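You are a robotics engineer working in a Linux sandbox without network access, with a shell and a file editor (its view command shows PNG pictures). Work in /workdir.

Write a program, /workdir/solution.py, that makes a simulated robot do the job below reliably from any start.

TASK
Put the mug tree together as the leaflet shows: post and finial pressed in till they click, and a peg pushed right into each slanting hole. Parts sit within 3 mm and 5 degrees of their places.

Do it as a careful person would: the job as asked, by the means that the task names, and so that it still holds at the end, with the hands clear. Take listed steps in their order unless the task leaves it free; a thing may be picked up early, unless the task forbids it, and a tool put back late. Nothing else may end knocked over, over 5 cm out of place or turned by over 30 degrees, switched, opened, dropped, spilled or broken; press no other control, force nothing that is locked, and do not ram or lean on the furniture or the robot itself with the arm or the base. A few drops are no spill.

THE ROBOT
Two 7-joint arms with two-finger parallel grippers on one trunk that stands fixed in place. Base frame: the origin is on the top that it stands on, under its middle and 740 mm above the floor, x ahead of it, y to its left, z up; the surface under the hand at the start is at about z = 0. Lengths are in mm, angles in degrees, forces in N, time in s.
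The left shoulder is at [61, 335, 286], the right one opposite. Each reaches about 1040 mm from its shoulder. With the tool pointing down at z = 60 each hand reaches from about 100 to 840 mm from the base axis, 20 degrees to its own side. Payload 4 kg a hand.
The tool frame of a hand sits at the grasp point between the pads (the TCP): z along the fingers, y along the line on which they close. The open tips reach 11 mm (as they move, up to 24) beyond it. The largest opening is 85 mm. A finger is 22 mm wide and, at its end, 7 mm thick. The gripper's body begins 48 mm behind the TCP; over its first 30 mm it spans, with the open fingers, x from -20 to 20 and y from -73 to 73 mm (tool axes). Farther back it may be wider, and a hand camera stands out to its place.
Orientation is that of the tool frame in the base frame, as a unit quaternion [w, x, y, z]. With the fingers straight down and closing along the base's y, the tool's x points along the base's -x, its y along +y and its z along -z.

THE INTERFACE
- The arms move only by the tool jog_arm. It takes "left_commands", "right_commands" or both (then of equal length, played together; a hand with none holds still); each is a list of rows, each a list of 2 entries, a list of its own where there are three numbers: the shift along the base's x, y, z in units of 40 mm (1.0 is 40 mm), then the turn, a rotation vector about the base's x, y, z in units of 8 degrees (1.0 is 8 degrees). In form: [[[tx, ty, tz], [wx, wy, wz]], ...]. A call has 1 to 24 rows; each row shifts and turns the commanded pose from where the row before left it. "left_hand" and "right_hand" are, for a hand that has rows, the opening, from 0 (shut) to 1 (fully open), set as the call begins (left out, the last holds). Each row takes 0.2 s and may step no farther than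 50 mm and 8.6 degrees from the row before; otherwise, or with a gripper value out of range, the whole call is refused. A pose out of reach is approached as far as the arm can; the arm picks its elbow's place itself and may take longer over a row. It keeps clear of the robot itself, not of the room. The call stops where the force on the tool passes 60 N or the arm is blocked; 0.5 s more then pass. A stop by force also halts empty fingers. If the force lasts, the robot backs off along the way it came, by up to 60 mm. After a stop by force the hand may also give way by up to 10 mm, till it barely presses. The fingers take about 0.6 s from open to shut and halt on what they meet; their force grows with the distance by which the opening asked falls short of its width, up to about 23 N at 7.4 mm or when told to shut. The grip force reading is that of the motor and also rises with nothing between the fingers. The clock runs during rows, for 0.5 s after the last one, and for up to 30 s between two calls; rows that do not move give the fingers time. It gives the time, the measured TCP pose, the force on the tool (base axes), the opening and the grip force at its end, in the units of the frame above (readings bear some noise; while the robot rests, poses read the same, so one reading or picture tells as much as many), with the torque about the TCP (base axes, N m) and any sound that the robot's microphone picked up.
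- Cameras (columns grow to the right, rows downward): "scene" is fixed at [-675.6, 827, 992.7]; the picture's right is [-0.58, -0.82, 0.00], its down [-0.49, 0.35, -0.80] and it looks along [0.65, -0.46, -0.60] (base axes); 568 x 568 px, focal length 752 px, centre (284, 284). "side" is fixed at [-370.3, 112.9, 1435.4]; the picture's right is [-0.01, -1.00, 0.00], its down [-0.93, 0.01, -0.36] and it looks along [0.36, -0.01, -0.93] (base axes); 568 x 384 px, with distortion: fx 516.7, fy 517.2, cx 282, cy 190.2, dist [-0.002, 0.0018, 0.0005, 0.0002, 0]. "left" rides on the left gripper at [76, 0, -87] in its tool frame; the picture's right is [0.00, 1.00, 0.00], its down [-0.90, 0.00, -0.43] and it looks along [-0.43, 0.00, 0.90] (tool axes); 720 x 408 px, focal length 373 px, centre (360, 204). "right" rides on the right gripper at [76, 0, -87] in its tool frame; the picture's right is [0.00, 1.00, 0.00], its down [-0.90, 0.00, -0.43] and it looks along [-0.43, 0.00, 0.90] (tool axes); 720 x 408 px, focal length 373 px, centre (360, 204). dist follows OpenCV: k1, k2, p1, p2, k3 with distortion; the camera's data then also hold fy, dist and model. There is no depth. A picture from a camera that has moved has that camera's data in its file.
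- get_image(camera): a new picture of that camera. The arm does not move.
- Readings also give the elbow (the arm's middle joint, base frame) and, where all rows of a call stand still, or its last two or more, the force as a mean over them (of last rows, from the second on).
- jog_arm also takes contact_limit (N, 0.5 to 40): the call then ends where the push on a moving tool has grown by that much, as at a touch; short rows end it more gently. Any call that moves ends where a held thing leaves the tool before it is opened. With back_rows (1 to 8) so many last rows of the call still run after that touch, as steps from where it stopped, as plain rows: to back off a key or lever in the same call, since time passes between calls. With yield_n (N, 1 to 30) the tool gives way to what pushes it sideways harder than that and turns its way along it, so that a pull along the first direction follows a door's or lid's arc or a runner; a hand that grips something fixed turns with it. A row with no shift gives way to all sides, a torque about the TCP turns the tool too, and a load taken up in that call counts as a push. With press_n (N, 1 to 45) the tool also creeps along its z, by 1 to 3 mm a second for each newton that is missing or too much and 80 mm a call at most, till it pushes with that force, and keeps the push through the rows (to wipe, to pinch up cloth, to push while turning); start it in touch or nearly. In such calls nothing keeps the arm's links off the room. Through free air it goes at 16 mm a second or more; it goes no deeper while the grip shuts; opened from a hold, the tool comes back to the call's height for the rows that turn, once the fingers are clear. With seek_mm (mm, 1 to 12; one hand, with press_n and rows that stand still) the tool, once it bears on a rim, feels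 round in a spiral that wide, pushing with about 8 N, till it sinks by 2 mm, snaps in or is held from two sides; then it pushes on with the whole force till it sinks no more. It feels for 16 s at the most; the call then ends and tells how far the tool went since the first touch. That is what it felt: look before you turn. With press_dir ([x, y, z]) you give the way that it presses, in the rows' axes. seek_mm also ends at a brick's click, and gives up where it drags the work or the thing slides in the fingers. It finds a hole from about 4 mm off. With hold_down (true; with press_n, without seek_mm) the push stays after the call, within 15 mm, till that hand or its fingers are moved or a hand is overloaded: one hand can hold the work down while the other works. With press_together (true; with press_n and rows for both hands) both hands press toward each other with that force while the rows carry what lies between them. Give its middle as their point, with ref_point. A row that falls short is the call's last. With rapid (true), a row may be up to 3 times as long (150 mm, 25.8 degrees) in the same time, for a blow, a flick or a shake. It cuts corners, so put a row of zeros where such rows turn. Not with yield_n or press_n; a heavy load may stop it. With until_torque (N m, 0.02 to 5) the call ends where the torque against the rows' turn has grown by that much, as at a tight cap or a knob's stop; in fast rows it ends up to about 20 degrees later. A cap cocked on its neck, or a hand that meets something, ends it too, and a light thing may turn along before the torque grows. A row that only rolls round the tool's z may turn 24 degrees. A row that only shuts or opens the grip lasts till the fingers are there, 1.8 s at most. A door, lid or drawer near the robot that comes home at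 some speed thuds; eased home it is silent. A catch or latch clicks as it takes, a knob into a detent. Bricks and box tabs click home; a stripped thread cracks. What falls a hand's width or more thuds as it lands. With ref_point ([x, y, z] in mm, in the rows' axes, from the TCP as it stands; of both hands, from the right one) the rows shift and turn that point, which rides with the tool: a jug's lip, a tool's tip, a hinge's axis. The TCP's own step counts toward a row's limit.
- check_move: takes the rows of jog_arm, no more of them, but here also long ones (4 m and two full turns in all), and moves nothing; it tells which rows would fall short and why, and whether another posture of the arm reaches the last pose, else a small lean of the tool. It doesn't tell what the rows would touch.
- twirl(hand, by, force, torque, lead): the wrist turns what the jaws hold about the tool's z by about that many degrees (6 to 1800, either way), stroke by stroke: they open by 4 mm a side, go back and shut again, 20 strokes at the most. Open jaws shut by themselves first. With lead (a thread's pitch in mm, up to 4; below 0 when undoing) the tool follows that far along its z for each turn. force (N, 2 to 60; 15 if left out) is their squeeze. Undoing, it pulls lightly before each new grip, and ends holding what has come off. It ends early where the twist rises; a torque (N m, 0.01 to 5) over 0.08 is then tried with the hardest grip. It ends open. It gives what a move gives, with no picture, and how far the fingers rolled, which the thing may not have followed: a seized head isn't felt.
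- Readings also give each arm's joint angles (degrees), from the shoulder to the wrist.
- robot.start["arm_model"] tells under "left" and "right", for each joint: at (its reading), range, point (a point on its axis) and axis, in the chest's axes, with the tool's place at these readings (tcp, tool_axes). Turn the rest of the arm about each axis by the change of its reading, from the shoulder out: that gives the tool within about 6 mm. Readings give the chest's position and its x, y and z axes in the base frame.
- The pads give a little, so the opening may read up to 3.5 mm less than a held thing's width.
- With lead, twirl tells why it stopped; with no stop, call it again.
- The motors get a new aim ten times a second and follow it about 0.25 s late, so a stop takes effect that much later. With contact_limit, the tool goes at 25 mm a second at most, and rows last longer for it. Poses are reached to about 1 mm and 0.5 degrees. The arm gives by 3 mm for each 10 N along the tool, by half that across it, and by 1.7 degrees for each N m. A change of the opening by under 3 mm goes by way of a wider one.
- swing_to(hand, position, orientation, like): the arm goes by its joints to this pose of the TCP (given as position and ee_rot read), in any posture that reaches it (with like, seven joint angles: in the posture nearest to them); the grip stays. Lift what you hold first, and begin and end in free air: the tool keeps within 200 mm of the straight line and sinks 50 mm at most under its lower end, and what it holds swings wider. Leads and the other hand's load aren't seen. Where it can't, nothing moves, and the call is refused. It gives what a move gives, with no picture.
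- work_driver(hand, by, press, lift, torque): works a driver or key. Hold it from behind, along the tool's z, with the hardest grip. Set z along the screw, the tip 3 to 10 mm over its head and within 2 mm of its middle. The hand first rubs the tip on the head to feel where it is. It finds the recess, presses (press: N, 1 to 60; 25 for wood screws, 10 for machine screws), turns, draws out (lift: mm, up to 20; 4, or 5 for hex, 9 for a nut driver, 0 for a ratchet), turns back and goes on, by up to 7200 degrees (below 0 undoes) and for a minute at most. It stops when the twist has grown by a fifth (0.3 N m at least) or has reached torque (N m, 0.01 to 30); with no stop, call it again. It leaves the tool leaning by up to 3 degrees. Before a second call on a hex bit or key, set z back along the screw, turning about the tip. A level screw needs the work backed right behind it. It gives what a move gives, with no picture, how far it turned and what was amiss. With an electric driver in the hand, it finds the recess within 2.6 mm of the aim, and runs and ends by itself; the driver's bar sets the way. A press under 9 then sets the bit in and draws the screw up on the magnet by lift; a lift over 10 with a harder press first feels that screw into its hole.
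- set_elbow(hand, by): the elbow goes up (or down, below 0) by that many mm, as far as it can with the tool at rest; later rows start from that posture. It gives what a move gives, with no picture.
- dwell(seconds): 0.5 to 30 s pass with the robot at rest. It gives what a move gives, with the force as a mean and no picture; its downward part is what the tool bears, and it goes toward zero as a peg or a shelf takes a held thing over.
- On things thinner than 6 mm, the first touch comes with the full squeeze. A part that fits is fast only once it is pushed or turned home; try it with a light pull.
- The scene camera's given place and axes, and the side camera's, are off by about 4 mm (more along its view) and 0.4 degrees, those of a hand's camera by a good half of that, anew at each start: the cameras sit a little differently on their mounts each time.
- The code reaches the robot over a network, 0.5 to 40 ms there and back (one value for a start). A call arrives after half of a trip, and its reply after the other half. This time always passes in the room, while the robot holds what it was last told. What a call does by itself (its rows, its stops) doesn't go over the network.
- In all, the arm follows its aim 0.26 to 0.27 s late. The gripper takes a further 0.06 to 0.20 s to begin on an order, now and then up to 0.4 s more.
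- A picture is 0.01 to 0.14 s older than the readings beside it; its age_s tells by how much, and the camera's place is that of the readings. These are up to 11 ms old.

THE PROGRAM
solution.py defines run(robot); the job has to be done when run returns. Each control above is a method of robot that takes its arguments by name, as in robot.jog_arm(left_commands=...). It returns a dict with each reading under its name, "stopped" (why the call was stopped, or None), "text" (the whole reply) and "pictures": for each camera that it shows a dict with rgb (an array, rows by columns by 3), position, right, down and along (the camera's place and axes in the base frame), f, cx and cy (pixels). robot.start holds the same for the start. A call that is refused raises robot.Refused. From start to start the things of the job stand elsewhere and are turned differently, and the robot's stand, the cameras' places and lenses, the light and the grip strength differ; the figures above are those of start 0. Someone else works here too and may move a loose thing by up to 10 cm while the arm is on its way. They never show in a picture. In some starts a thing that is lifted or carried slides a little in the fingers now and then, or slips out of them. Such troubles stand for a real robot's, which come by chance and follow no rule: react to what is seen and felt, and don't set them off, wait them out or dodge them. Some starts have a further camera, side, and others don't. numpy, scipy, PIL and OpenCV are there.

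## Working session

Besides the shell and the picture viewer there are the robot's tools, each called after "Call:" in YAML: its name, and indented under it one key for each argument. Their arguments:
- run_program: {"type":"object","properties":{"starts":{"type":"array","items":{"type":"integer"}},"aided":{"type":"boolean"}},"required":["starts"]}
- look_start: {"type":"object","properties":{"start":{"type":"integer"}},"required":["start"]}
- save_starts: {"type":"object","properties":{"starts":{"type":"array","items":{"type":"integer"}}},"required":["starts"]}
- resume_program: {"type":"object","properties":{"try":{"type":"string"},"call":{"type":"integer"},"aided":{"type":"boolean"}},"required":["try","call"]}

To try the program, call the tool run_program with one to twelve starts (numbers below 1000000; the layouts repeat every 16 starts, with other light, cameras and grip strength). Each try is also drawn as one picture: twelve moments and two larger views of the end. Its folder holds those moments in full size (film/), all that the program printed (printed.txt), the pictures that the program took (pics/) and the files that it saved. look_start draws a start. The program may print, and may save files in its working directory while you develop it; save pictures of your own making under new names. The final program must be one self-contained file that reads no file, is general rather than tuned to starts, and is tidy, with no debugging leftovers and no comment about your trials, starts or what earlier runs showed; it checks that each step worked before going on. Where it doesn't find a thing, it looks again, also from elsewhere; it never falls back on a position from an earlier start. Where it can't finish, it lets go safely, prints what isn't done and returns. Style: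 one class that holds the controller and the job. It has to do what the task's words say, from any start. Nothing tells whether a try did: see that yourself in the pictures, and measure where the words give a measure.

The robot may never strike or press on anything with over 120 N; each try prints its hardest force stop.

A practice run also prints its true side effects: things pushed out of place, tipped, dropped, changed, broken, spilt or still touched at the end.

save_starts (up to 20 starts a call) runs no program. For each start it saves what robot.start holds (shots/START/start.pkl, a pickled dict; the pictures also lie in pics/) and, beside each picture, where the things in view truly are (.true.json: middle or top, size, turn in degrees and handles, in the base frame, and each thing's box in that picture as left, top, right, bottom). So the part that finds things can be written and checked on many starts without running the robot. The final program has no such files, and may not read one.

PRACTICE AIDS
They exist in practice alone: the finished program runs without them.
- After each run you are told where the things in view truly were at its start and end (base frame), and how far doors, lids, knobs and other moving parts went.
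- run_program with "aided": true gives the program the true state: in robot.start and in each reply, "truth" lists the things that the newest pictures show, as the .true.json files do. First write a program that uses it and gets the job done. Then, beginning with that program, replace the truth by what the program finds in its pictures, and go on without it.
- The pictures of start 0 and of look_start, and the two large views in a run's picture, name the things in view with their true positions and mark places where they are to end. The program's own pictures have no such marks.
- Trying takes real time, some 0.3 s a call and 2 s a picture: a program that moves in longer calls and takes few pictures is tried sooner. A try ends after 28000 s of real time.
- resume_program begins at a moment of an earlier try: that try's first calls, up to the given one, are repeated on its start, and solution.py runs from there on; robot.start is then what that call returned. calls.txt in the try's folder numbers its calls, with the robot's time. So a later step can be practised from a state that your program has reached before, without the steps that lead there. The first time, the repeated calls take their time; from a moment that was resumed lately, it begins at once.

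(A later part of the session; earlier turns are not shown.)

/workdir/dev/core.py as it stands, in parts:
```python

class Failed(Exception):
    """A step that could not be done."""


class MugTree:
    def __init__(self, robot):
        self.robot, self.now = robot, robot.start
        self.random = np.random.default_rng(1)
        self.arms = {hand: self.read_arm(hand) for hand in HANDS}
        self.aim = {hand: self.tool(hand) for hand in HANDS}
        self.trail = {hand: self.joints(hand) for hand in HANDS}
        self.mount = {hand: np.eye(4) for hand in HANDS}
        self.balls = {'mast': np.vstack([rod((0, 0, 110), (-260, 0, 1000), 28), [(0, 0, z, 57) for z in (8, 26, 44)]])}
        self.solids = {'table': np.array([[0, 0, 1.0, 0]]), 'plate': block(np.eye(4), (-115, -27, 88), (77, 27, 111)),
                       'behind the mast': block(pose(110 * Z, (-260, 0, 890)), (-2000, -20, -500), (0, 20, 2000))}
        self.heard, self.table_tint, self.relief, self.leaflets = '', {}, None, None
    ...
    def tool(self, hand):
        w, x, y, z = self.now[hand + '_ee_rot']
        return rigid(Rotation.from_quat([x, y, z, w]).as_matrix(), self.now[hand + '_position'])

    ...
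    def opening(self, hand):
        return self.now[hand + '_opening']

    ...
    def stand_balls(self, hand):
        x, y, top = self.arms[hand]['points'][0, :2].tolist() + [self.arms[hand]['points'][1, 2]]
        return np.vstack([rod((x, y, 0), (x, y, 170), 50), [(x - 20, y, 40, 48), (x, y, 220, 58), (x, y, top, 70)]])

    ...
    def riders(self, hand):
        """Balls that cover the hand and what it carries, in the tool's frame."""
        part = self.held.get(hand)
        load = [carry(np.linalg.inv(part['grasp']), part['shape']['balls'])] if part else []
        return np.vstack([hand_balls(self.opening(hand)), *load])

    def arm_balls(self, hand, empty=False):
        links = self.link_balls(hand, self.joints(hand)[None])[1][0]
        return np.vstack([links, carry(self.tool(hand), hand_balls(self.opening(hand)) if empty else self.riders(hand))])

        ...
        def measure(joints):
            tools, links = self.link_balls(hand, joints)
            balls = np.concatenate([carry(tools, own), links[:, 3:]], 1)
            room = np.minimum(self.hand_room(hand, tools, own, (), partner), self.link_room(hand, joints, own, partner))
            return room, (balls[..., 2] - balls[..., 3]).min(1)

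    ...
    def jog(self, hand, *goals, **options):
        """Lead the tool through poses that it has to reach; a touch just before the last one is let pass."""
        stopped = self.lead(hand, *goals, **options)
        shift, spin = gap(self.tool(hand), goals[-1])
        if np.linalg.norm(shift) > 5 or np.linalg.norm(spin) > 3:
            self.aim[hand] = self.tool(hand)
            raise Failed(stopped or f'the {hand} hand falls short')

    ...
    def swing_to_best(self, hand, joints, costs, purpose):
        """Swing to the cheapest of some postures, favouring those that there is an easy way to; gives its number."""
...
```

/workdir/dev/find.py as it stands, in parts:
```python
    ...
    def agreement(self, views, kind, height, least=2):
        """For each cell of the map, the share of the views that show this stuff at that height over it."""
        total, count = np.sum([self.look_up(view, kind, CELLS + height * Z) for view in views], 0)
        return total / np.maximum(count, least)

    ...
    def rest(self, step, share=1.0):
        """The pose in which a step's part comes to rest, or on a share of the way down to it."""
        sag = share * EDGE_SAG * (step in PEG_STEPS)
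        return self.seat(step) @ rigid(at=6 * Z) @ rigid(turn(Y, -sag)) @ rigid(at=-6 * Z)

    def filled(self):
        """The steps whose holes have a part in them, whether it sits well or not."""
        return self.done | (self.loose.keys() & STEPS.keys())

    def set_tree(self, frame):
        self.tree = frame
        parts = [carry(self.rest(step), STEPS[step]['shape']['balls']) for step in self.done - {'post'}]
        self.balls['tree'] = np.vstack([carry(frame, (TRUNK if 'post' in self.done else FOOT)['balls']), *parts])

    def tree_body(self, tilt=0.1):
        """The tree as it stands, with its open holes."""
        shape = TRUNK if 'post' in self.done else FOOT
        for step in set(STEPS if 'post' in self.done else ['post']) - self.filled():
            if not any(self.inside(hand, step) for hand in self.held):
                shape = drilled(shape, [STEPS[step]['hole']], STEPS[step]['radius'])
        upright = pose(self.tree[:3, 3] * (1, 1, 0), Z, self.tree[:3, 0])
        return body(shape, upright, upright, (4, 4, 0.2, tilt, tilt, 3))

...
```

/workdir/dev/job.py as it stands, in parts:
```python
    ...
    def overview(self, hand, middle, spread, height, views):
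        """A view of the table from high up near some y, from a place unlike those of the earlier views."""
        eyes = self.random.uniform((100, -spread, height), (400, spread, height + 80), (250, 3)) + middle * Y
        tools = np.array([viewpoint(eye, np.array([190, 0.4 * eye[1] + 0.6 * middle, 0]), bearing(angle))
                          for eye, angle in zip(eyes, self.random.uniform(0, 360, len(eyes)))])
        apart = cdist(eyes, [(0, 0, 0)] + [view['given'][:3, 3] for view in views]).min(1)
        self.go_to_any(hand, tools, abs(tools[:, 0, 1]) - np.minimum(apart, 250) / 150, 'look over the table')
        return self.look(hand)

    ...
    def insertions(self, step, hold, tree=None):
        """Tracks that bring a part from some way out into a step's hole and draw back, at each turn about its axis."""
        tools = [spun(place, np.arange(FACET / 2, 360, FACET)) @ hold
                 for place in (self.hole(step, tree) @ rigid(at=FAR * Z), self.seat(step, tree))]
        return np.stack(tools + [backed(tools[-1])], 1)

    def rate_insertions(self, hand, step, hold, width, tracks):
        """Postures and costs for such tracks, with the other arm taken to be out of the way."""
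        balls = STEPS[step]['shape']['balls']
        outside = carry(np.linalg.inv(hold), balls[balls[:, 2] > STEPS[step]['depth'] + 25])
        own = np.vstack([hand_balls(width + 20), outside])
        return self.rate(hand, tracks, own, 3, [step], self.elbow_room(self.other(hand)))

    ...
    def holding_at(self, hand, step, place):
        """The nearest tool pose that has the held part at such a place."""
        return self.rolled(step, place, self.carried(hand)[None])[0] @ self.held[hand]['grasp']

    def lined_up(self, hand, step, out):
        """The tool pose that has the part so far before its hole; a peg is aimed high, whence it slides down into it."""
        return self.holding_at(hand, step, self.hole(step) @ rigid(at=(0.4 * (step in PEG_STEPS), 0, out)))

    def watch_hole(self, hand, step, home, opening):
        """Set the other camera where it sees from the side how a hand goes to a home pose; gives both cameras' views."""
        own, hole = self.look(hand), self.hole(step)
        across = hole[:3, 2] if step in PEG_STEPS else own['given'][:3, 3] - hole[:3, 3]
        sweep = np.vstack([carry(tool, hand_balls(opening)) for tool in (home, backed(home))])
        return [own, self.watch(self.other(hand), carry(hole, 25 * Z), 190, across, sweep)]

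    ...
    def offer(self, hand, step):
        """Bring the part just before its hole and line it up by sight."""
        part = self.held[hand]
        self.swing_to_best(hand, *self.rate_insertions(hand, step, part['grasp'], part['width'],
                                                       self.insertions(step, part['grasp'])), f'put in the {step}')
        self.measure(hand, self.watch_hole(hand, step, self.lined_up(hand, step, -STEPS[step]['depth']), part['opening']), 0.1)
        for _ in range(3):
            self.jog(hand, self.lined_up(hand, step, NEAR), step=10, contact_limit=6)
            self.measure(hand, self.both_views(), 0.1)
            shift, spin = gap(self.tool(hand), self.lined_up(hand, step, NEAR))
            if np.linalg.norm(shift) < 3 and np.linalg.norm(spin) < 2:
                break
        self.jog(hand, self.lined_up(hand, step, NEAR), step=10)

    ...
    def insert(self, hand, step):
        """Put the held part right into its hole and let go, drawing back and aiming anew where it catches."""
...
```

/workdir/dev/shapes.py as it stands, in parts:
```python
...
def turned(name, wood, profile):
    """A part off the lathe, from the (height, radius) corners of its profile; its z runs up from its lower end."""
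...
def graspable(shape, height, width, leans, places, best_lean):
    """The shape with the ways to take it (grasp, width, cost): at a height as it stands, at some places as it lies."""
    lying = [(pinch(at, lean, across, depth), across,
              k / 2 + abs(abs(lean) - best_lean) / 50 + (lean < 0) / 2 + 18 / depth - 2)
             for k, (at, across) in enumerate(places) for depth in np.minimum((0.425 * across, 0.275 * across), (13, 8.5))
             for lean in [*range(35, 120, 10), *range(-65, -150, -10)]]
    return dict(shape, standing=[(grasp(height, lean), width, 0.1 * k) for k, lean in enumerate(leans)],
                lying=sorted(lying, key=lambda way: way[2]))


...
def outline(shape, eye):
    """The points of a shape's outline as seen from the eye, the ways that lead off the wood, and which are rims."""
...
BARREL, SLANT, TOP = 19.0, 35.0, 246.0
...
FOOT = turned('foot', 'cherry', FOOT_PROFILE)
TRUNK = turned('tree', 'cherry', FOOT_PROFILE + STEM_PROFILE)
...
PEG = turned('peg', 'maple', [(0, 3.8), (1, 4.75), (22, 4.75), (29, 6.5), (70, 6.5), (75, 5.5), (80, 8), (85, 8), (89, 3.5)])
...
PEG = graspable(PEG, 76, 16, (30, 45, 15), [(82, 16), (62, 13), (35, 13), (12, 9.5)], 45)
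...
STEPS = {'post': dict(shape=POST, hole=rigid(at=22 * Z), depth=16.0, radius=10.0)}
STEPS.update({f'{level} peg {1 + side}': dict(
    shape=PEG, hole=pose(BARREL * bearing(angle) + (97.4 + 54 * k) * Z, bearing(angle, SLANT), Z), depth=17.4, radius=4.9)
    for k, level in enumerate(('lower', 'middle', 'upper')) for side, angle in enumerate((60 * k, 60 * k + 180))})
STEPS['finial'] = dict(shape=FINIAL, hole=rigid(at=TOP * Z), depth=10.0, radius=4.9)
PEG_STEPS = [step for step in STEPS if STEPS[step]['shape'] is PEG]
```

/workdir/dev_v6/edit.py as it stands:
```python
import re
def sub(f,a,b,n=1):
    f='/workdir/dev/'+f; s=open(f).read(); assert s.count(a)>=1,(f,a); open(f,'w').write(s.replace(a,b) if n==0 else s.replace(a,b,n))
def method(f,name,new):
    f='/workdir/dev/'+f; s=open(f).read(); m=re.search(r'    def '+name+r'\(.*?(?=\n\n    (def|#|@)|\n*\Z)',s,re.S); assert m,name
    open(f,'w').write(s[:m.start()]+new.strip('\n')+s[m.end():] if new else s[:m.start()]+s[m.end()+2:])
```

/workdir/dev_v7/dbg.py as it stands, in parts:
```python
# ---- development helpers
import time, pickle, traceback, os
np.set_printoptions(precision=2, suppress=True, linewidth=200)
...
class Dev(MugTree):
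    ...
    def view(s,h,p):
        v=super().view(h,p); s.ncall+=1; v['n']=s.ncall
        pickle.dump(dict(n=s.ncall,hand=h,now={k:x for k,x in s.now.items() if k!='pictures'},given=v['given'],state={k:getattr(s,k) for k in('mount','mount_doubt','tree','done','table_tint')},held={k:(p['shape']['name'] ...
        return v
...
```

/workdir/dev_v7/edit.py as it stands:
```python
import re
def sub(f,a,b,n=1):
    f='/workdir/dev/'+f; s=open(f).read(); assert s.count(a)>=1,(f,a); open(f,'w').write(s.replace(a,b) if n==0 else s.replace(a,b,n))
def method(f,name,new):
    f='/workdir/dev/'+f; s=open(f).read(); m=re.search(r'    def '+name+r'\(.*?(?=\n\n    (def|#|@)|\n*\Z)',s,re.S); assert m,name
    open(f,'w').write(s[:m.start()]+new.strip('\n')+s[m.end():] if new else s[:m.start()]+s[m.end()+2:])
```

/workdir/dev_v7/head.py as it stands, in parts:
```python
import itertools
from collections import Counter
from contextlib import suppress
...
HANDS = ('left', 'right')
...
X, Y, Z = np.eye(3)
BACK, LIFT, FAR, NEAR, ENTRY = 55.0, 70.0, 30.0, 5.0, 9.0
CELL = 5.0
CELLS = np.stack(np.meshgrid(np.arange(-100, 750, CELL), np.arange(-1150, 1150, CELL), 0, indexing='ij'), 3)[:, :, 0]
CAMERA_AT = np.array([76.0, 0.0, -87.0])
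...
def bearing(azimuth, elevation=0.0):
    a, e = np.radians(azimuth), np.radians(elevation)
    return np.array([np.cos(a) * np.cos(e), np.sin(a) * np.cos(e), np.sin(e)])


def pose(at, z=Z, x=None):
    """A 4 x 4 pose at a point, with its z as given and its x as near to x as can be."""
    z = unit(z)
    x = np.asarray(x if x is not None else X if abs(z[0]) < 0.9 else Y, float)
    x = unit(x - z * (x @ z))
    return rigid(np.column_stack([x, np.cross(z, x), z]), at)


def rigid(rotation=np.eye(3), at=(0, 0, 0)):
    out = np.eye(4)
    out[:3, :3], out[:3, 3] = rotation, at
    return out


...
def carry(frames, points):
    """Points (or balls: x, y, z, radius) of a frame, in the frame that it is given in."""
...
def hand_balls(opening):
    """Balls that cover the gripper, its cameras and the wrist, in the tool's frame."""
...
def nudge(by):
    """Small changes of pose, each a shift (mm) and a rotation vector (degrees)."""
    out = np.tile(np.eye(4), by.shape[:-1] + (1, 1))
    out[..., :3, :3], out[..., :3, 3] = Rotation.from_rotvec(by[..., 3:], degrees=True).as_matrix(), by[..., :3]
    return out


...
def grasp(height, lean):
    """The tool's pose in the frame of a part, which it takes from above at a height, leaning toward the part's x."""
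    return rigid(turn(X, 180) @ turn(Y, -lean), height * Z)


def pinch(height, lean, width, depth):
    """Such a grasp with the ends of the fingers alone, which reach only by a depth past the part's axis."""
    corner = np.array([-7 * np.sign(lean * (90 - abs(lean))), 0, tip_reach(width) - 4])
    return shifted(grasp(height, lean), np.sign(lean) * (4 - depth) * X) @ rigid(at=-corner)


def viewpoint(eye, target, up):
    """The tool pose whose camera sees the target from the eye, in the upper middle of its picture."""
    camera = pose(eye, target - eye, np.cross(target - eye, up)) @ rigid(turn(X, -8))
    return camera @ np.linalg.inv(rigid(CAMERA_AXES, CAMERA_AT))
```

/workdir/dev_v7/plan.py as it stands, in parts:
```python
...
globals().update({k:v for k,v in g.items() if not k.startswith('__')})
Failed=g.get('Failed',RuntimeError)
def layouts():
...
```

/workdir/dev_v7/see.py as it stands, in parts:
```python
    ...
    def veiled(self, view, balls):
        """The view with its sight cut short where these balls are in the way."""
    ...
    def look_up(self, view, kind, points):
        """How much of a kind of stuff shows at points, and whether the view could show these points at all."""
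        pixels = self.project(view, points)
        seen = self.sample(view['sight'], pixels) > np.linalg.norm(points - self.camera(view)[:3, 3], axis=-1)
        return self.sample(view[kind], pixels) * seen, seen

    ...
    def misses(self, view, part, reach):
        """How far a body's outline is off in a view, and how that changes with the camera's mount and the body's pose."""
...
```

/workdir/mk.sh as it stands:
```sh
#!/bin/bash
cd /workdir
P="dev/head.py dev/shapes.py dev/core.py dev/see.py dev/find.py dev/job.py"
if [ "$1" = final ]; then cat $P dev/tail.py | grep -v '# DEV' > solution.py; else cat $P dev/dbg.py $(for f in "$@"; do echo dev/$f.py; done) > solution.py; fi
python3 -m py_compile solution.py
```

View /tmp/a.png

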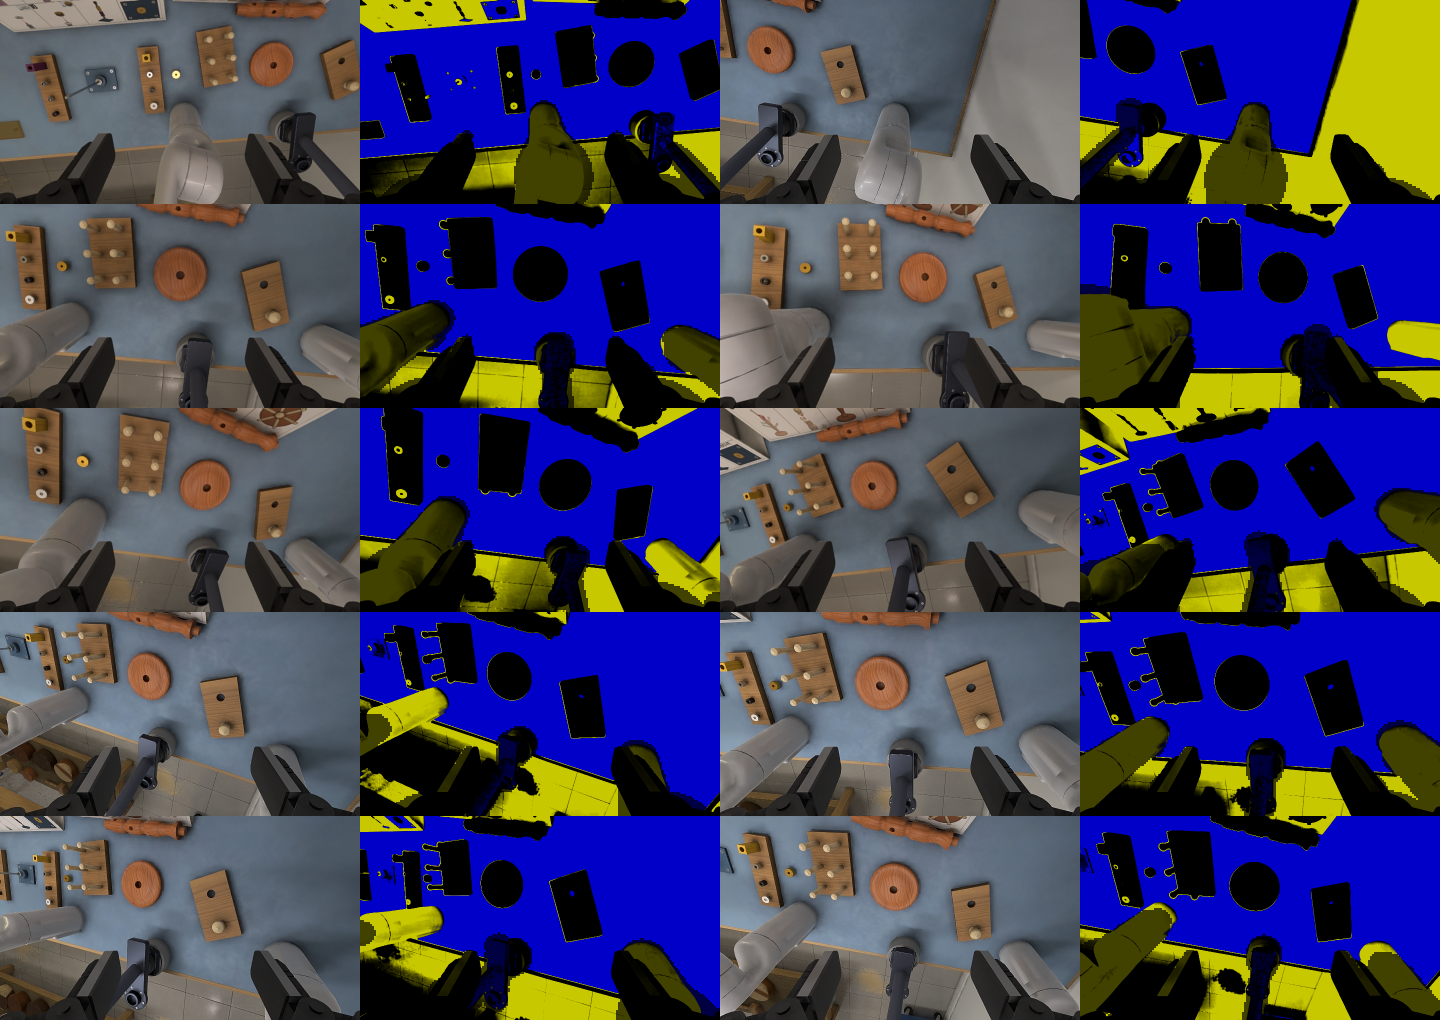

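```bash
cd /workdir/dev && python3 - <<'E'
import sys
sys.path.insert(0,'/workdir/dev')
from edit import *
sub('job.py','''        tools = np.array([viewpoint(eye, np.array([190, 0.4 * eye[1] + 0.6 * middle, 0]), bearing(angle))
                          for eye, angle in zip(eyes, self.random.uniform(0, 360, len(eyes)))])
''','''        targets = (0.4 * eyes[:, 1:2] + 0.6 * middle) * Y + (180, 310)[len(views) % 2] * X
        tools = np.array([viewpoint(eye, target, bearing(self.random.uniform(0, 360))) for eye, target in zip(eyes, targets)])
''')
E
cd ..; sed -n 40,100p runs/037_start69/log.txt | cut -c1-230
```

```text
> fetch post call 39 t=74.8
CHOOSE post 10 [('post 0', [160.0, 18.0, 21.0], [0.02, 1.0, -0.02])]
  plan post 0 right 38 lean 65 tilt 0.0 chances 2 cost 4.8
    40 jog_a r right_hand=0.55 t=97.0 [320.0, -320.3, 430.2] F [0.2, 0.1, 0.1] o 47.4 q [3, -7, 1, 90, 0, 97, -2]  
  best right take the post [4.84 4.88 4.9 ] 8 8
    41 swing r t=101.5 [321.0, -99.1, 259.7] F [-0.1, 0.6, -1.0] o 47.4 q [50, 20, 15, 94, -8, 82, -77]  
    42 swing r t=105.9 [159.4, 9.0, 77.2] F [0.3, 0.0, -0.3] o 47.4 q [99, 46, 34, 98, -16, 68, -150]  
  fit2 [44] post [ 157.2 -101.5   24.4] el -1.6 az 88.6 yaw 88.8 share 0.83/274 d [ 0.43  0.43  0.4  -0.35  0.01 -0.18] err [1.1 0.4 1.1] 91 0.0
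    45 jog_a r right_hand=0.55 t=107.9 [159.3, 10.4, 77.3] F [0.5, -0.5, -0.2] o 47.4 q [99, 46, 34, 98, -16, 68, -150]  
    46 jog_a r contact_limit=8.00 t=110.7 [160.0, -14.1, 28.9] F [0.0, 0.6, -0.1] o 47.4 q [98, 50, 33, 104, -19, 60, -148]  
    47 jog_a r right_hand=0.00 t=111.8 [159.8, -14.0, 29.1] F [0.2, -0.9, -0.3] o 37.2 q [98, 50, 33, 104, -19, 60, -148]  
    48 jog_a r t=113.3 [159.8, -14.1, 54.0] F [-0.1, -0.3, -1.2] o 37.2 q [99, 47, 34, 103, -18, 62, -148]  
    49 jog_a r t=114.7 [159.7, -15.1, 98.0] F [0.8, 0.2, -1.5] o 37.2 q [100, 42, 36, 102, -15, 68, -149]  
  fit3 [51] post [ 157.8 -103.1   93.1] el -1.6 az 88.7 yaw 96.9 share 0.77/175 d [-0.89 -0.24 -1.8   0.19 -1.89 -0.09] err [ 0.4 -0.1  0.7] 91 0.0
> offer right post call 51 t=115.7
  best right put in the post [2.25 3.49  inf] 2 12
    52 swing r t=119.9 [182.7, -59.1, 181.1] F [0.0, -0.2, -0.9] o 37.2 q [49, 27, 20, 115, -37, 76, -93]  
    53 swing r t=123.5 [278.7, -84.2, 325.3] F [0.0, -0.7, -1.5] o 37.2 q [1, 12, 7, 128, -60, 85, -37]  
    54 swing r t=126.0 [267.5, 20.7, 183.3] F [0.3, -0.3, -1.2] o 37.2 q [14, 39, 0, 137, -89, 68, -3]  
DROP post [266.  32.  96.]
    56 jog_a r right_hand=0.00 t=129.2 [267.4, 20.8, 183.4] F [0.3, -0.7, 0.9] o 39.0 q [14, 39, 0, 137, -89, 68, -3]  
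    57 swing r t=130.4 [248.2, 30.3, 144.2] F [0.9, -0.3, 11.1] o 40.4 q [18, 44, 0, 139, -95, 66, 4]  
  best left watch from the side [2.51 2.59 2.68] 103 768
    60 swing l t=136.1 [277.1, 91.0, 119.3] F [-0.1, -1.2, -0.6] o 85.2 q [4, 39, -1, 127, -56, 59, -15]  
  fit4 [59, 62] post [247.2  20.9  54.3] el 81.3 az 86.5 yaw -75.6 share 0.06/333 d [ 2.69 -0.66 -1.27 -0.21 11.52  1.35] err [-3.7 20.9 30.9] 9 -17.0
  fit4 [59, 62] foot [245.7  38.2  -0.1] el 90.0 az 111.2 yaw 0.0 share 0.68/94 d [ 0.32  1.55 -0.12 -0.02 -0.01  0.  ] err [ 0.7  1.2 -0.1] 0 96.0
  fit5 [59, 62] post [260.2  14.9  63. ] el 80.1 az 136.8 yaw -72.3 share 0.11/305 d [-3.32  0.04  2.06 -0.77  8.94  1.61] err [-6.8 11.  39.2] 9 -17.0
  fit5 [59, 62] foot [245.8  38.2  -0. ] el 90.0 az 104.6 yaw 0.0 share 0.70/94 d [ 0.41  1.54 -0.05 -0.02 -0.01  0.  ] err [ 0.8  1.2 -0. ] 0 96.0
  fit6 [59, 62] post [260.6  11.2  64.5] el 76.7 az 128.3 yaw -78.5 share 0.10/302 d [ 0.01  1.19 -3.66 -0.7  -0.68 -0.15] err [-8.5 14.8 39.2] 9 -17.0
  fit6 [59, 62] foot [246.6  38.3  -0.1] el 90.0 az 73.8 yaw 0.0 share 0.71/96 d [ 1.25  1.64 -0.09 -0.02  0.01  0.  ] err [ 1.6  1.3 -0.1] 0 96.0
  fit7 [59, 62] post [251.4  22.5  57.7] el 87.5 az 126.5 yaw -79.7 share 0.13/308 d [-1.33  0.07 -2.22 -1.03  0.58  2.12] err [-3.8  8.8 35.6] 9 -17.0
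  fit7 [59, 62] foot [245.7  38.   -0.1] el 90.0 az 115.9 yaw 0.0 share 0.71/93 d [ 0.31  1.37 -0.13 -0.02 -0.01  0.01] err [ 0.7  1.  -0.1] 0 96.0
  fit8 [59, 62] post [244.1  27.6  59.3] el 85.2 az 72.3 yaw -75.0 share 0.07/336 d [ 7.79 -0.01 -1.73 -0.53  3.31  1.12] err [-4.9 19.2 36.8] 9 -17.0
  fit8 [59, 62] foot [246.2  38.   -0.1] el 90.0 az 95.1 yaw -0.0 share 0.69/94 d [ 0.85  1.42 -0.13 -0.02 -0.   -0.  ] err [ 1.2  1.1 -0.1] 0 96.0
  fit9 [59, 62] post [265.9  16.   38.3] el 75.5 az 136.4 yaw -74.1 share 0.14/351 d [ 3.36 -0.67  3.23  2.94 -3.23 -5.44] err [-7.8 18.7 12.5] 9 -17.0
  fit9 [59, 62] foot [246.5  39.   -0.3] el 90.0 az 93.0 yaw -0.0 share 0.71/94 d [ 1.17  2.32 -0.26 -0.02 -0.   -0.02] err [ 1.5  2.  -0.3] 0 96.0
  fit10 [59, 62] post [245.7  21.2  77.4] el 85.2 az 68.0 yaw -74.3 share 0.07/288 d [ 1.13 -0.03 -8.89  0.04  4.85 -0.11] err [-2.6 12.6 55. ] 9 -17.0
  fit10 [59, 62] foot [245.9  38.1  -0.1] el 90.0 az 106.7 yaw 0.0 share 0.71/95 d [ 0.51  1.45 -0.11 -0.03 -0.01  0.01] err [ 0.9  1.1 -0.1] 0 96.0
  fit11 [59, 62] post [266.5  21.9  32.2] el 81.3 az 161.4 yaw -77.0 share 0.20/352 d [ 5.02 -0.45  0.89  2.02 -5.81 -3.78] err [-2.7  9.7  8.8] 9 -17.0
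  fit11 [59, 62] foot [245.5  38.8  -0.2] el 90.0 az 113.6 yaw -0.0 share 0.71/93 d [ 0.14  2.21 -0.19 -0.02 -0.01 -0.01] err [ 0.5  1.8 -0.2] 0 96.0
  fit12 [59, 62] post [265.6  25.4  29.2] el 80.8 az 166.2 yaw -75.9 share 0.20/359 d [  3.23   0.17  -8.98   1.08 -11.47  -2.65] err [-5.  12.   5.6] 9 -17.0
  fit12 [59, 62] foot [246.6  38.7  -0.3] el 90.0 az 82.9 yaw -0.0 share 0.71/94 d [ 1.2   2.07 -0.27 -0.02  0.   -0.  ] err [ 1.6  1.7 -0.3] 0 96.0
FAILED offer the post is not to be seen in the hand
> draw_out right post call 62 t=137.1
    63 jog_a r t=140.9 [247.8, 30.4, 144.0] F [0.6, -0.3, 9.7] o 40.4 q [18, 44, 0, 139, -95, 65, 4]  
< carry_out cpu 8.4
  best right stand aside [0.98 1.03 1.04] 48 96
    64 swing r t=148.2 [319.8, -323.5, 430.2] F [-0.4, 0.5, -0.5] o 37.3 q [2, -7, 0, 90, 0, 97, -2]  
  best left stand aside [0.92 0.94 0.98] 48 96
    65 swing l t=151.9 [319.8, 396.9, 430.2] F [0.9, -0.8, 0.3] o 85.2 q [-14, -6, 1, 90, 0, 96, -30]  
> survey call 65 t=151.9
  best left look over the table [-0.95 -0.86 -0.81] 155 250
    66 swing l t=156.0 [256.4, 80.1, 406.5] F [0.3, -0.3, -1.1] o 85.2 q [43, -3, -7, 91, -2, 87, -45]  
  best left look over the table [-0.77 -0.74 -0.64] 143 250
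    69 swing l t=160.4 [245.2, 309.6, 409.8] F [0.8, 1.1, -0.1] o 85.2 q [20, -23, 26, 106, -9, 92, -2]  
  best left look over the table [-0.47 -0.41 -0.38] 164 250
    72 swing l t=165.3 [202.4, 185.8, 368.5] F [1.0, -0.4, 0.8] o 85.2 q [30, -20, -17, 110, 2, 83, -52]  
    73 swing l t=168.6 [81.0, 96.0, 331.9] F [-0.4, -0.3, 0.7] o 85.2 q [43, -17, -58, 115, 14, 74, -103]  
  best left look over the table [-0.18 -0.13 -0.12] 133 250
    76 swing l t=173.6 [195.7, -112.2, 357.9] F [-0.4, 0.0, 0.0] o 85.2 q [78, 24, -1, 68, 9, 93, -50]  
  best left stand aside [0.87 0.88 0.94] 48 96
```

```bash
cd /workdir/dev && rm -rf /tmp/snap && cp -r /workdir/dev /tmp/snap && (SRC=/tmp/snap python3 plan.py 0 8 > /tmp/p1.txt 2>&1 & SRC=/tmp/snap python3 plan.py 8 16 > /tmp/p2.txt 2>&1 & wait); cat /tmp/p1.txt /tmp/p2.txt | cut -c1-330
```

```text
Still running in the background as job /tmp/bash_jobs.1000/41878c97cf1a (pid 10199).
```

```bash
cat /tmp/bash_jobs.1000/41878c97cf1a/stdout
```

```text
   0 L 0 tree [175.  17.] OK   swings 153 turns 1 cpu 88 route 22s [(90, 40), (2, 0), (0, 0)] watch 11 3.3  
   1 L 1 tree [238.  19.] OK   swings 149 turns 1 cpu 79 route 11s [(86, 17), (2, 0), (0, 0)] watch 37 2.9  
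   2 L 2 tree [172.  40.] OK   swings 161 turns 1 cpu 100 route 31s [(86, 56), (2, 7), (0, 0)] watch 21 3.2  
   3 L 3 tree [203.  57.] OK   swings 139 turns 0 cpu 70 route 12s [(77, 11), (2, 0), (0, 0)] watch 23 2.7  
   4 L 4 tree [188.   8.] OK   swings 150 turns 1 cpu 84 route 15s [(90, 30), (2, 0), (0, 0)] watch 51 3.1  
   5 L 5 tree [246.  37.] OK   swings 138 turns 1 cpu 84 route 18s [(82, 44), (2, 0), (0, 0)] watch 37 2.6  
   6 L 6 tree [162.  45.] OK   swings 116 turns 1 cpu 70 route 10s [(72, 12), (2, 0), (0, 0)] watch 24 3.2  
   7 L 7 tree [223.  22.] OK   swings 113 turns 0 cpu 66 route 9s [(68, 11), (1, 0), (0, 0)] watch 21 3.3  
   8 L 8 tree [161.  31.] OK   swings 125 turns 1 cpu 63 route 12s [(73, 12), (1, 1), (0, 0)] watch 25 3.4  
   9 L 9 tree [128.  35.] OK   swings 144 turns 1 cpu 101 route 33s [(79, 67), (3, 2), (2, 0)] watch 49 2.6  
  10 L10 tree [254.  19.] OK   swings 110 turns 0 cpu 62 route 11s [(68, 6), (1, 2), (0, 0)] watch 26 2.3  
  11 L11 tree [143.  45.] OK   swings 122 turns 1 cpu 70 route 14s [(77, 26), (1, 0), (0, 0)] watch 17 3.2  
  12 L12 tree [205.  32.] OK   swings 135 turns 0 cpu 76 route 11s [(75, 22), (4, 0), (0, 0)] watch 16 2.7  
  13 L13 tree [171.  27.] OK   swings 143 turns 1 cpu 85 route 18s [(83, 33), (1, 0), (0, 0)] watch 27 3.3  
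  14 L14 tree [159.  13.] OK   swings 125 turns 1 cpu 74 route 16s [(74, 22), (0, 1), (0, 0)] watch 30 3.1  
  15 L15 tree [ 204. -442.] OK   swings 126 turns 1 cpu 76 route 18s [(71, 24), (2, 2), (1, 0)] watch 1 5.3  ['NOWAY left stand aside upper peg 2 0']
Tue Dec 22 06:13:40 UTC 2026
```

```bash
cd /workdir && ./mk.sh final && awk 'length>120{print FILENAME":"FNR": "length}' dev/head.py dev/shapes.py dev/core.py dev/see.py dev/find.py dev/job.py | wc -l; awk 'length>120 && !/# DEV/{print FILENAME":"FNR": "$0}' dev/head.py dev/shapes.py dev/core.py dev/see.py dev/find.py dev/job.py; wc solution.py; python3 -m pyflakes solution.py 2>&1 | head; sed -n '/def postures/,/return index, joints/p' dev/core.py; cat dev/edit.py
```

```text
29
dev/shapes.py:31:              for k, (at, across) in enumerate(places) for depth in np.minimum((0.425 * across, 0.275 * across), (13, 8.5))
dev/shapes.py:94: PEG = turned('peg', 'maple', [(0, 3.8), (1, 4.75), (22, 4.75), (29, 6.5), (70, 6.5), (75, 5.5), (80, 8), (85, 8), (89, 3.5)])
dev/shapes.py:95: FINIAL = turned('finial', 'maple', [(0, 3.9), (1, 4.85), (10, 4.85), (10.01, 12.5), (13, 12.5), (17, 8.7), (24, 14), (36, 14),
dev/shapes.py:104:     shape=PEG, hole=pose(BARREL * bearing(angle) + (97.4 + 54 * k) * Z, bearing(angle, SLANT), Z), depth=17.4, radius=4.9)
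dev/core.py:139:         return np.vstack([links, carry(self.tool(hand), hand_balls(self.opening(hand)) if empty else self.riders(hand))])
dev/core.py:157:             near = np.minimum(near, np.hypot(ndimage.map_coordinates(self.relief, cells.T, order=1, mode='nearest'), above))
dev/core.py:240:             length, before = shortest_path(graph * (1 + 0.05 * (blocked + blocked[:, None])), 'D', indices=1, return_predecessors=True)
dev/core.py:259:         """Swing along a path of postures, in shorter swings where the arm refuses; tells whether it kept to the path."""
dev/core.py:315:         """The best first posture for each track, and a cost that is steep below a margin and infinite beyond its give."""
dev/see.py:95:         """How far a body's outline is off in a view, and how that changes with the camera's mount and the body's pose."""
dev/see.py:118:             for k, part, view in [(k, part, view) for k, part in enumerate(fitted) for view in part.get('views', views)]:
dev/find.py:93:             labels, count = ndimage.label((self.agreement(views, shape['wood'], height) > 0.6) & ground, np.ones((3, 3)))
dev/find.py:193:                 scores += self.look_up(view, 'maple', carry(holes, [(-0.09 * z, 0, z) for z in (15, 30, 45, 60)]))[0].mean(1) / 2
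dev/find.py:210:         return [self.veiled(view, carry(self.tree, (TRUNK if 'post' in self.done else FOOT)['balls'])) for view in views]
dev/job.py:11:         tools = np.array([viewpoint(eye, target, bearing(self.random.uniform(0, 360))) for eye, target in zip(eyes, targets)])
dev/job.py:17:         """A view of a point from the side, square to some directions, and clear of balls that the other hand will sweep."""
dev/job.py:116:                 onward[key] = 0 if name == step else self.rate_insertions(hand, step, hold, width, self.insertions(step, hold))[1].min()
dev/job.py:124:         names = [name for name in sorted(self.loose.keys() - STEPS) if self.loose[name]['shape'] is STEPS[step]['shape']]
dev/job.py:144:         plan = plans[self.swing_to_best(hand, *([plan[key] for plan in plans] for key in ('joints', 'cost')), f'take the {step}')]
dev/job.py:217:         ways = along * self.random.choice((-1, 1), (500, 1)) + self.random.normal(0, 1, (500, 3)) * self.random.choice((0.1, 2), (500, 1))
dev/job.py:243:         moves = [nudge(share * np.hstack([shifts[lane] + 4 * ways, 0 * ways])) @ tools for share in np.linspace(0, 1, 6)]
dev/job.py:278:         steps, hold, here, costs = [step for step in PEG_STEPS if step not in self.filled()], grasp(76, 30), self.tree, []
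dev/job.py:282:             costs.append(self.rate_insertions(hand, steps[0], hold, 16, tracks)[1].reshape(len(trees), len(steps), -1).min(2))
dev/job.py:337:         """The tool pose that has the part so far before its hole; a peg is aimed high, whence it slides down into it."""
dev/job.py:341:         """Set the other camera where it sees from the side how a hand goes to a home pose; gives both cameras' views."""
dev/job.py:357:         self.measure(hand, self.watch_hole(hand, step, self.lined_up(hand, step, -STEPS[step]['depth']), part['opening']), 0.1)
dev/job.py:392:         self.jog(hand, *(self.holding_at(hand, step, self.rest(step, share) @ rigid(at=-0.4 * Z)) for share in shares), step=12)
dev/job.py:452:             balls = np.vstack([self.arm_balls(hand) for hand in HANDS] + [self.stand_balls(hand) + (320, 0, 0, 100) for hand in HANDS])
 1458 10022 84117 solution.py
python3.13: No module named pyflakes
    def postures(self, hand, goals):
        """Joint angles for tool poses, over the elbow's swivel and the shoulder's and wrist's two ways."""
        arm = self.arms[hand]
        heights = arm['points'][:, 2]
        upper, fore, length = heights[3] - heights[1], heights[5] - heights[3], arm['tool'][2, 3] - heights[5]
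        signs = np.sign(arm['axes'].sum(1))
        span = goals[:, :3, 3] - length * goals[:, :3, 2] - np.append(arm['points'][0, :2], heights[1])
        reach = np.linalg.norm(span, axis=1)
        swivels = np.radians([-75, -50, -25, 0, 25, 50, 75])
        index = np.flatnonzero((reach > 245) & (reach < upper + fore - 4))
        if not len(index):
            return index, np.zeros((0, 7))
        index, swivel = np.repeat(index, len(swivels)), np.tile(swivels, len(index))[:, None]
        along, reach = unit(span[index]), reach[index, None]
        side = unit(np.cross(along, Z))
        lift = np.arccos((upper ** 2 + reach ** 2 - fore ** 2) / (2 * upper * reach))
        first = np.cos(lift) * along + np.sin(lift) * (np.cos(swivel) * np.cross(side, along) + np.sin(swivel) * side)
        second = unit(span[index] - upper * first)
        hinge = signs[3] * unit(np.cross(first, second))
        shoulder, elbow = (np.stack([np.cross(hinge, link), hinge, link], 2) for link in (first, second))
        wrist = elbow.transpose(0, 2, 1) @ goals[index, :3, :3] @ arm['tool'][:3, :3].T

        def euler(m, way):
            return np.column_stack([np.arctan2(way * m[:, 1, 2], way * m[:, 0, 2]),
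                                    way * np.arccos(np.clip(m[:, 2, 2], -1, 1)),
                                    np.arctan2(way * m[:, 2, 1], -way * m[:, 2, 0])])

        bend = signs[3] * np.arccos((first * second).sum(1))
        joints = np.degrees(np.vstack([np.column_stack([euler(shoulder, a), bend, euler(wrist, b)])
                                       for a in (1, -1) for b in (1, -1)])) * signs
        keep = self.slack(hand, joints) > -3
        index, joints = np.tile(index, 4)[keep], joints[keep]
        if len(index):
            joints, keep = self.converge(hand, joints, goals[index], 4)
            keep &= self.slack(hand, joints) > 0
            index, joints = index[keep], joints[keep]
        return index, joints
import re
def sub(f,a,b,n=1):
    f='/workdir/dev/'+f; s=open(f).read(); assert s.count(a)>=1,(f,a); open(f,'w').write(s.replace(a,b) if n==0 else s.replace(a,b,n))
def method(f,name,new):
    f='/workdir/dev/'+f; s=open(f).read(); m=re.search(r'    def '+name+r'\(.*?(?=\n\n    (def|#|@)|\n*\Z)',s,re.S); assert m,name
    open(f,'w').write(s[:m.start()]+new.strip('\n')+s[m.end():] if new else s[:m.start()]+s[m.end()+2:])
```

```bash
cd /workdir/dev && python3 - <<'E'
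import sys,re
sys.path.insert(0,'/workdir/dev')
from edit import *
# ---- one class only
sub('core.py','''class Failed(Exception):
    """A step that could not be done."""


class MugTree:
''','''class MugTree:
    """Drives both arms and does the job. A step that cannot be done raises a RuntimeError, and is tried afresh."""

''')
for f in ('core.py','see.py','find.py','job.py'):
    s=open(f).read(); open(f,'w').write(s.replace('Failed','RuntimeError'))
sub('dbg.py','import time, pickle','Failed=RuntimeError\nimport time, pickle')
sub('head.py','import itertools\n','''"""Puts the mug tree together: the post, three pairs of pegs and the finial, in the leaflet's order.

The hand cameras map the table and find each part by its outline. One hand takes a part and offers it to its hole
while the other hand's camera watches from the side; after each step the program looks at how the part sits.
Lengths are in mm and angles in degrees; poses are 4 x 4 matrices, and balls are rows of x, y, z and radius.
"""
import itertools
''')
sub('head.py','''BACK, LIFT, FAR, NEAR, ENTRY = 55.0, 70.0, 30.0, 5.0, 9.0
CELL = 5.0
''','''BACK, LIFT = 55.0, 70.0  # how far the fingers draw back from a grasp, and lift what they have taken
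FAR, NEAR, ENTRY = 30.0, 5.0, 9.0  # a part's two halts before its hole, and a peg's halt inside it
CELL = 5.0  # the mesh of the table's map
''')
sub('shapes.py','''    lying = [(pinch(at, lean, across, depth), across,
              k / 2 + abs(abs(lean) - best_lean) / 50 + (lean < 0) / 2 + 18 / depth - 2)
             for k, (at, across) in enumerate(places) for depth in np.minimum((0.425 * across, 0.275 * across), (13, 8.5))
''','''    lying = [(pinch(at, lean, across, depth), across,
              k / 2 + abs(abs(lean) - best_lean) / 50 + (lean < 0) / 2 + 18 / depth - 2)
             for k, (at, across) in enumerate(places) for depth in (min(0.425 * across, 13), min(0.275 * across, 8.5))
''')
sub('shapes.py','''PEG = turned('peg', 'maple', [(0, 3.8), (1, 4.75), (22, 4.75), (29, 6.5), (70, 6.5), (75, 5.5), (80, 8), (85, 8), (89, 3.5)])
FINIAL = turned('finial', 'maple', [(0, 3.9), (1, 4.85), (10, 4.85), (10.01, 12.5), (13, 12.5), (17, 8.7), (24, 14), (36, 14),
                                    (47, 1.5)])
''','''PEG = turned('peg', 'maple', [(0, 3.8), (1, 4.75), (22, 4.75), (29, 6.5), (70, 6.5), (75, 5.5), (80, 8), (85, 8),
                              (89, 3.5)])
FINIAL = turned('finial', 'maple', [(0, 3.9), (1, 4.85), (10, 4.85), (10.01, 12.5), (13, 12.5), (17, 8.7), (24, 14),
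                                    (36, 14), (47, 1.5)])
''')
sub('shapes.py','''STEPS.update({f'{level} peg {1 + side}': dict(
    shape=PEG, hole=pose(BARREL * bearing(angle) + (97.4 + 54 * k) * Z, bearing(angle, SLANT), Z), depth=17.4, radius=4.9)
    for k, level in enumerate(('lower', 'middle', 'upper')) for side, angle in enumerate((60 * k, 60 * k + 180))})
''','''STEPS.update({
    f'{level} peg {1 + side}': dict(
        shape=PEG, hole=pose(BARREL * bearing(angle) + (97.4 + 54 * k) * Z, bearing(angle, SLANT), Z),
        depth=17.4, radius=4.9)
    for k, level in enumerate(('lower', 'middle', 'upper')) for side, angle in enumerate((60 * k, 60 * k + 180))})
''')
sub('core.py','''        return np.vstack([links, carry(self.tool(hand), hand_balls(self.opening(hand)) if empty else self.riders(hand))])
''','''        own = hand_balls(self.opening(hand)) if empty else self.riders(hand)
        return np.vstack([links, carry(self.tool(hand), own)])
''')
sub('core.py','''            near = np.minimum(near, np.hypot(ndimage.map_coordinates(self.relief, cells.T, order=1, mode='nearest'), above))
''','''            beside = ndimage.map_coordinates(self.relief, cells.T, order=1, mode='nearest')
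            near = np.minimum(near, np.hypot(beside, above))
''')
sub('core.py','''            length, before = shortest_path(graph * (1 + 0.05 * (blocked + blocked[:, None])), 'D', indices=1, return_predecessors=True)
''','''            costs = graph * (1 + 0.05 * (blocked + blocked[:, None]))
            length, before = shortest_path(costs, 'D', indices=1, return_predecessors=True)
''')
sub('core.py','''Swing along a path of postures, in shorter swings where the arm refuses; tells whether it kept to the path.''','''Swing along a path of postures, in shorter swings where the arm refuses; tells whether it kept to it.''')
sub('core.py','''The best first posture for each track, and a cost that is steep below a margin and infinite beyond its give.''','''The best first posture for each track, and a cost that is steep below a margin and infinite past its give.''')
sub('see.py','''How far a body's outline is off in a view, and how that changes with the camera's mount and the body's pose.''','''How far a body's outline is off in a view, and how that changes with the camera's mount and its own pose.''')
sub('see.py','''            for k, part, view in [(k, part, view) for k, part in enumerate(fitted) for view in part.get('views', views)]:
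                mark, first = self.misses(view, part, reach), 6 * HANDS.index(view['hand'])
''','''            for k, view in [(k, view) for k, part in enumerate(bodies) for view in part.get('views', views)]:
                mark, first = self.misses(view, fitted[k], reach), 6 * HANDS.index(view['hand'])
''')
sub('find.py','''            labels, count = ndimage.label((self.agreement(views, shape['wood'], height) > 0.6) & ground, np.ones((3, 3)))
''','''            wooden = self.agreement(views, shape['wood'], height) > 0.6
            labels, count = ndimage.label(wooden & ground, np.ones((3, 3)))
''')
sub('find.py','''                scores += self.look_up(view, 'maple', carry(holes, [(-0.09 * z, 0, z) for z in (15, 30, 45, 60)]))[0].mean(1) / 2
''','''                shanks = carry(holes, [(-0.09 * z, 0, z) for z in (15, 30, 45, 60)])
                scores += self.look_up(view, 'maple', shanks)[0].mean(1) / 2
''')
sub('find.py','''        return [self.veiled(view, carry(self.tree, (TRUNK if 'post' in self.done else FOOT)['balls'])) for view in views]
''','''        return [self.veiled(view, carry(self.tree, self.trunk()['balls'])) for view in views]
''')
sub('find.py','''carry(frame, (TRUNK if 'post' in self.done else FOOT)['balls'])''','''carry(frame, self.trunk()['balls'])''')
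sub('find.py','''        shape = TRUNK if 'post' in self.done else FOOT
''','''        shape = self.trunk()
''')
sub('find.py','''    def set_tree(self, frame):''','''    def trunk(self):
        return TRUNK if 'post' in self.done else FOOT

    def set_tree(self, frame):''')
sub('job.py','''        tools = np.array([viewpoint(eye, target, bearing(self.random.uniform(0, 360))) for eye, target in zip(eyes, targets)])
''','''        ups = map(bearing, self.random.uniform(0, 360, len(eyes)))
        tools = np.array(list(map(viewpoint, eyes, targets, ups)))
''')
sub('job.py','''A view of a point from the side, square to some directions, and clear of balls that the other hand will sweep.''','''A view of a point from the side, square to some directions and clear of what the other hand will sweep.''')
sub('job.py','''                onward[key] = 0 if name == step else self.rate_insertions(hand, step, hold, width, self.insertions(step, hold))[1].min()
''','''                onward[key] = 0 if name == step else self.rate_insertions(hand, step, hold, width)[1].min()
''')
sub('job.py','''    def rate_insertions(self, hand, step, hold, width, tracks):
        """Postures and costs for such tracks, with the other arm taken to be out of the way."""
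        balls = STEPS[step]['shape']['balls']
''','''    def rate_insertions(self, hand, step, hold, width, tracks=None):
        """Postures and costs for such tracks, with the other arm taken to be out of the way."""
        balls, tracks = STEPS[step]['shape']['balls'], self.insertions(step, hold) if tracks is None else tracks
''')
sub('job.py','''        self.swing_to_best(hand, *self.rate_insertions(hand, step, part['grasp'], part['width'],
                                                       self.insertions(step, part['grasp'])), f'put in the {step}')
        self.measure(hand, self.watch_hole(hand, step, self.lined_up(hand, step, -STEPS[step]['depth']), part['opening']), 0.1)
''','''        self.swing_to_best(hand, *self.rate_insertions(hand, step, part['grasp'], part['width']), f'put in the {step}')
        home = self.lined_up(hand, step, -STEPS[step]['depth'])
        self.measure(hand, self.watch_hole(hand, step, home, part['opening']), 0.1)
''')
sub('job.py','''        names = [name for name in sorted(self.loose.keys() - STEPS) if self.loose[name]['shape'] is STEPS[step]['shape']]
        names, onward = [step] if step in self.loose else names, {}
''','''        names = [name for name in self.loose.keys() - STEPS if self.loose[name]['shape'] is STEPS[step]['shape']]
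        names, onward = [step] if step in self.loose else sorted(names), {}
''')
sub('job.py','''        plan = plans[self.swing_to_best(hand, *([plan[key] for plan in plans] for key in ('joints', 'cost')), f'take the {step}')]
''','''        joints, costs = [plan['joints'] for plan in plans], [plan['cost'] for plan in plans]
        plan = plans[self.swing_to_best(hand, joints, costs, f'take the {step}')]
''')
sub('job.py','''        ways = along * self.random.choice((-1, 1), (500, 1)) + self.random.normal(0, 1, (500, 3)) * self.random.choice((0.1, 2), (500, 1))
''','''        ways = along * self.random.choice((-1, 1), (500, 1))
        ways += self.random.normal(0, 1, (500, 3)) * self.random.choice((0.1, 2), (500, 1))
''')
sub('job.py','''        moves = [nudge(share * np.hstack([shifts[lane] + 4 * ways, 0 * ways])) @ tools for share in np.linspace(0, 1, 6)]
''','''        pushes = np.hstack([shifts[lane] + 4 * ways, 0 * ways])
        moves = [nudge(share * pushes) @ tools for share in np.linspace(0, 1, 6)]
''')
sub('job.py','''        steps, hold, here, costs = [step for step in PEG_STEPS if step not in self.filled()], grasp(76, 30), self.tree, []
        tracks = np.vstack([self.insertions(step, hold, tree) for tree in trees for step in steps])
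        self.balls['tree'] = carry(trees[0], TRUNK['balls'])
        for hand in HANDS:
            costs.append(self.rate_insertions(hand, steps[0], hold, 16, tracks)[1].reshape(len(trees), len(steps), -1).min(2))
        self.set_tree(here)
        return np.min(costs, 0).max(1)
''','''        steps, (hold, width, _) = [step for step in PEG_STEPS if step not in self.filled()], PEG['standing'][0]
        tracks = np.vstack([self.insertions(step, hold, tree) for tree in trees for step in steps])
        self.balls['tree'] = carry(trees[0], TRUNK['balls'])
        costs = np.min([self.rate_insertions(hand, steps[0], hold, width, tracks)[1] for hand in HANDS], 0)
        self.set_tree(self.tree)
        return costs.reshape(len(trees), len(steps), -1).min(2).max(1)
''')
sub('job.py','''The tool pose that has the part so far before its hole; a peg is aimed high, whence it slides down into it.''','''The tool pose that has the part so far before its hole; a peg is aimed high, whence it slides down in.''')
sub('job.py','''Set the other camera where it sees from the side how a hand goes to a home pose; gives both cameras' views.''','''Set the other camera where it sees from the side how a hand goes to a home pose; gives both views.''')
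sub('job.py','''        self.jog(hand, *(self.holding_at(hand, step, self.rest(step, share) @ rigid(at=-0.4 * Z)) for share in shares), step=12)
''','''        places = [self.rest(step, share) @ rigid(at=-0.4 * Z) for share in shares]
        self.jog(hand, *(self.holding_at(hand, step, place) for place in places), step=12)
''')
sub('job.py','''            balls = np.vstack([self.arm_balls(hand) for hand in HANDS] + [self.stand_balls(hand) + (320, 0, 0, 100) for hand in HANDS])
''','''            before_stands = [self.stand_balls(hand) + (320, 0, 0, 100) for hand in HANDS]
            balls = np.vstack([*map(self.arm_balls, HANDS), *before_stands])
''')
E
cd .. && ./mk.sh final && awk 'length>120{print FNR": "$0}' solution.py; python3 - <<'E'
import ast,re,collections
src=open('/workdir/solution.py').read(); t=ast.parse(src)
names=[n.name for n in ast.walk(t) if isinstance(n,ast.FunctionDef)]+[x.id for n in t.body if isinstance(n,ast.Assign) for tg in n.targets for x in ast.walk(tg) if isinstance(x,ast.Name)]
print([n for n in set(names) if len(re.findall(r'\b'+n+r'\b',src))<2])
for f in ast.walk(t):
    if isinstance(f,ast.FunctionDef):
        st={x.id for x in ast.walk(f) if isinstance(x,ast.Name) and isinstance(x.ctx,ast.Store)}|{a.arg for a in f.args.args}
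        ld={x.id for x in ast.walk(f) if isinstance(x,ast.Name) and isinstance(x.ctx,ast.Load)}
        if st-ld-{'_'}: print(f.name,st-ld)
attrs=collections.Counter(re.findall(r'self\.(\w+)',src)); print([a for a,c in attrs.items() if c<2 and a not in names])
E
```

```text
['__init__', 'run']
rolled {'self'}
[]
```

```bash
cd /workdir && ./mk.sh ck && cp -r dev dev_v8
```

```text
(no output)
```

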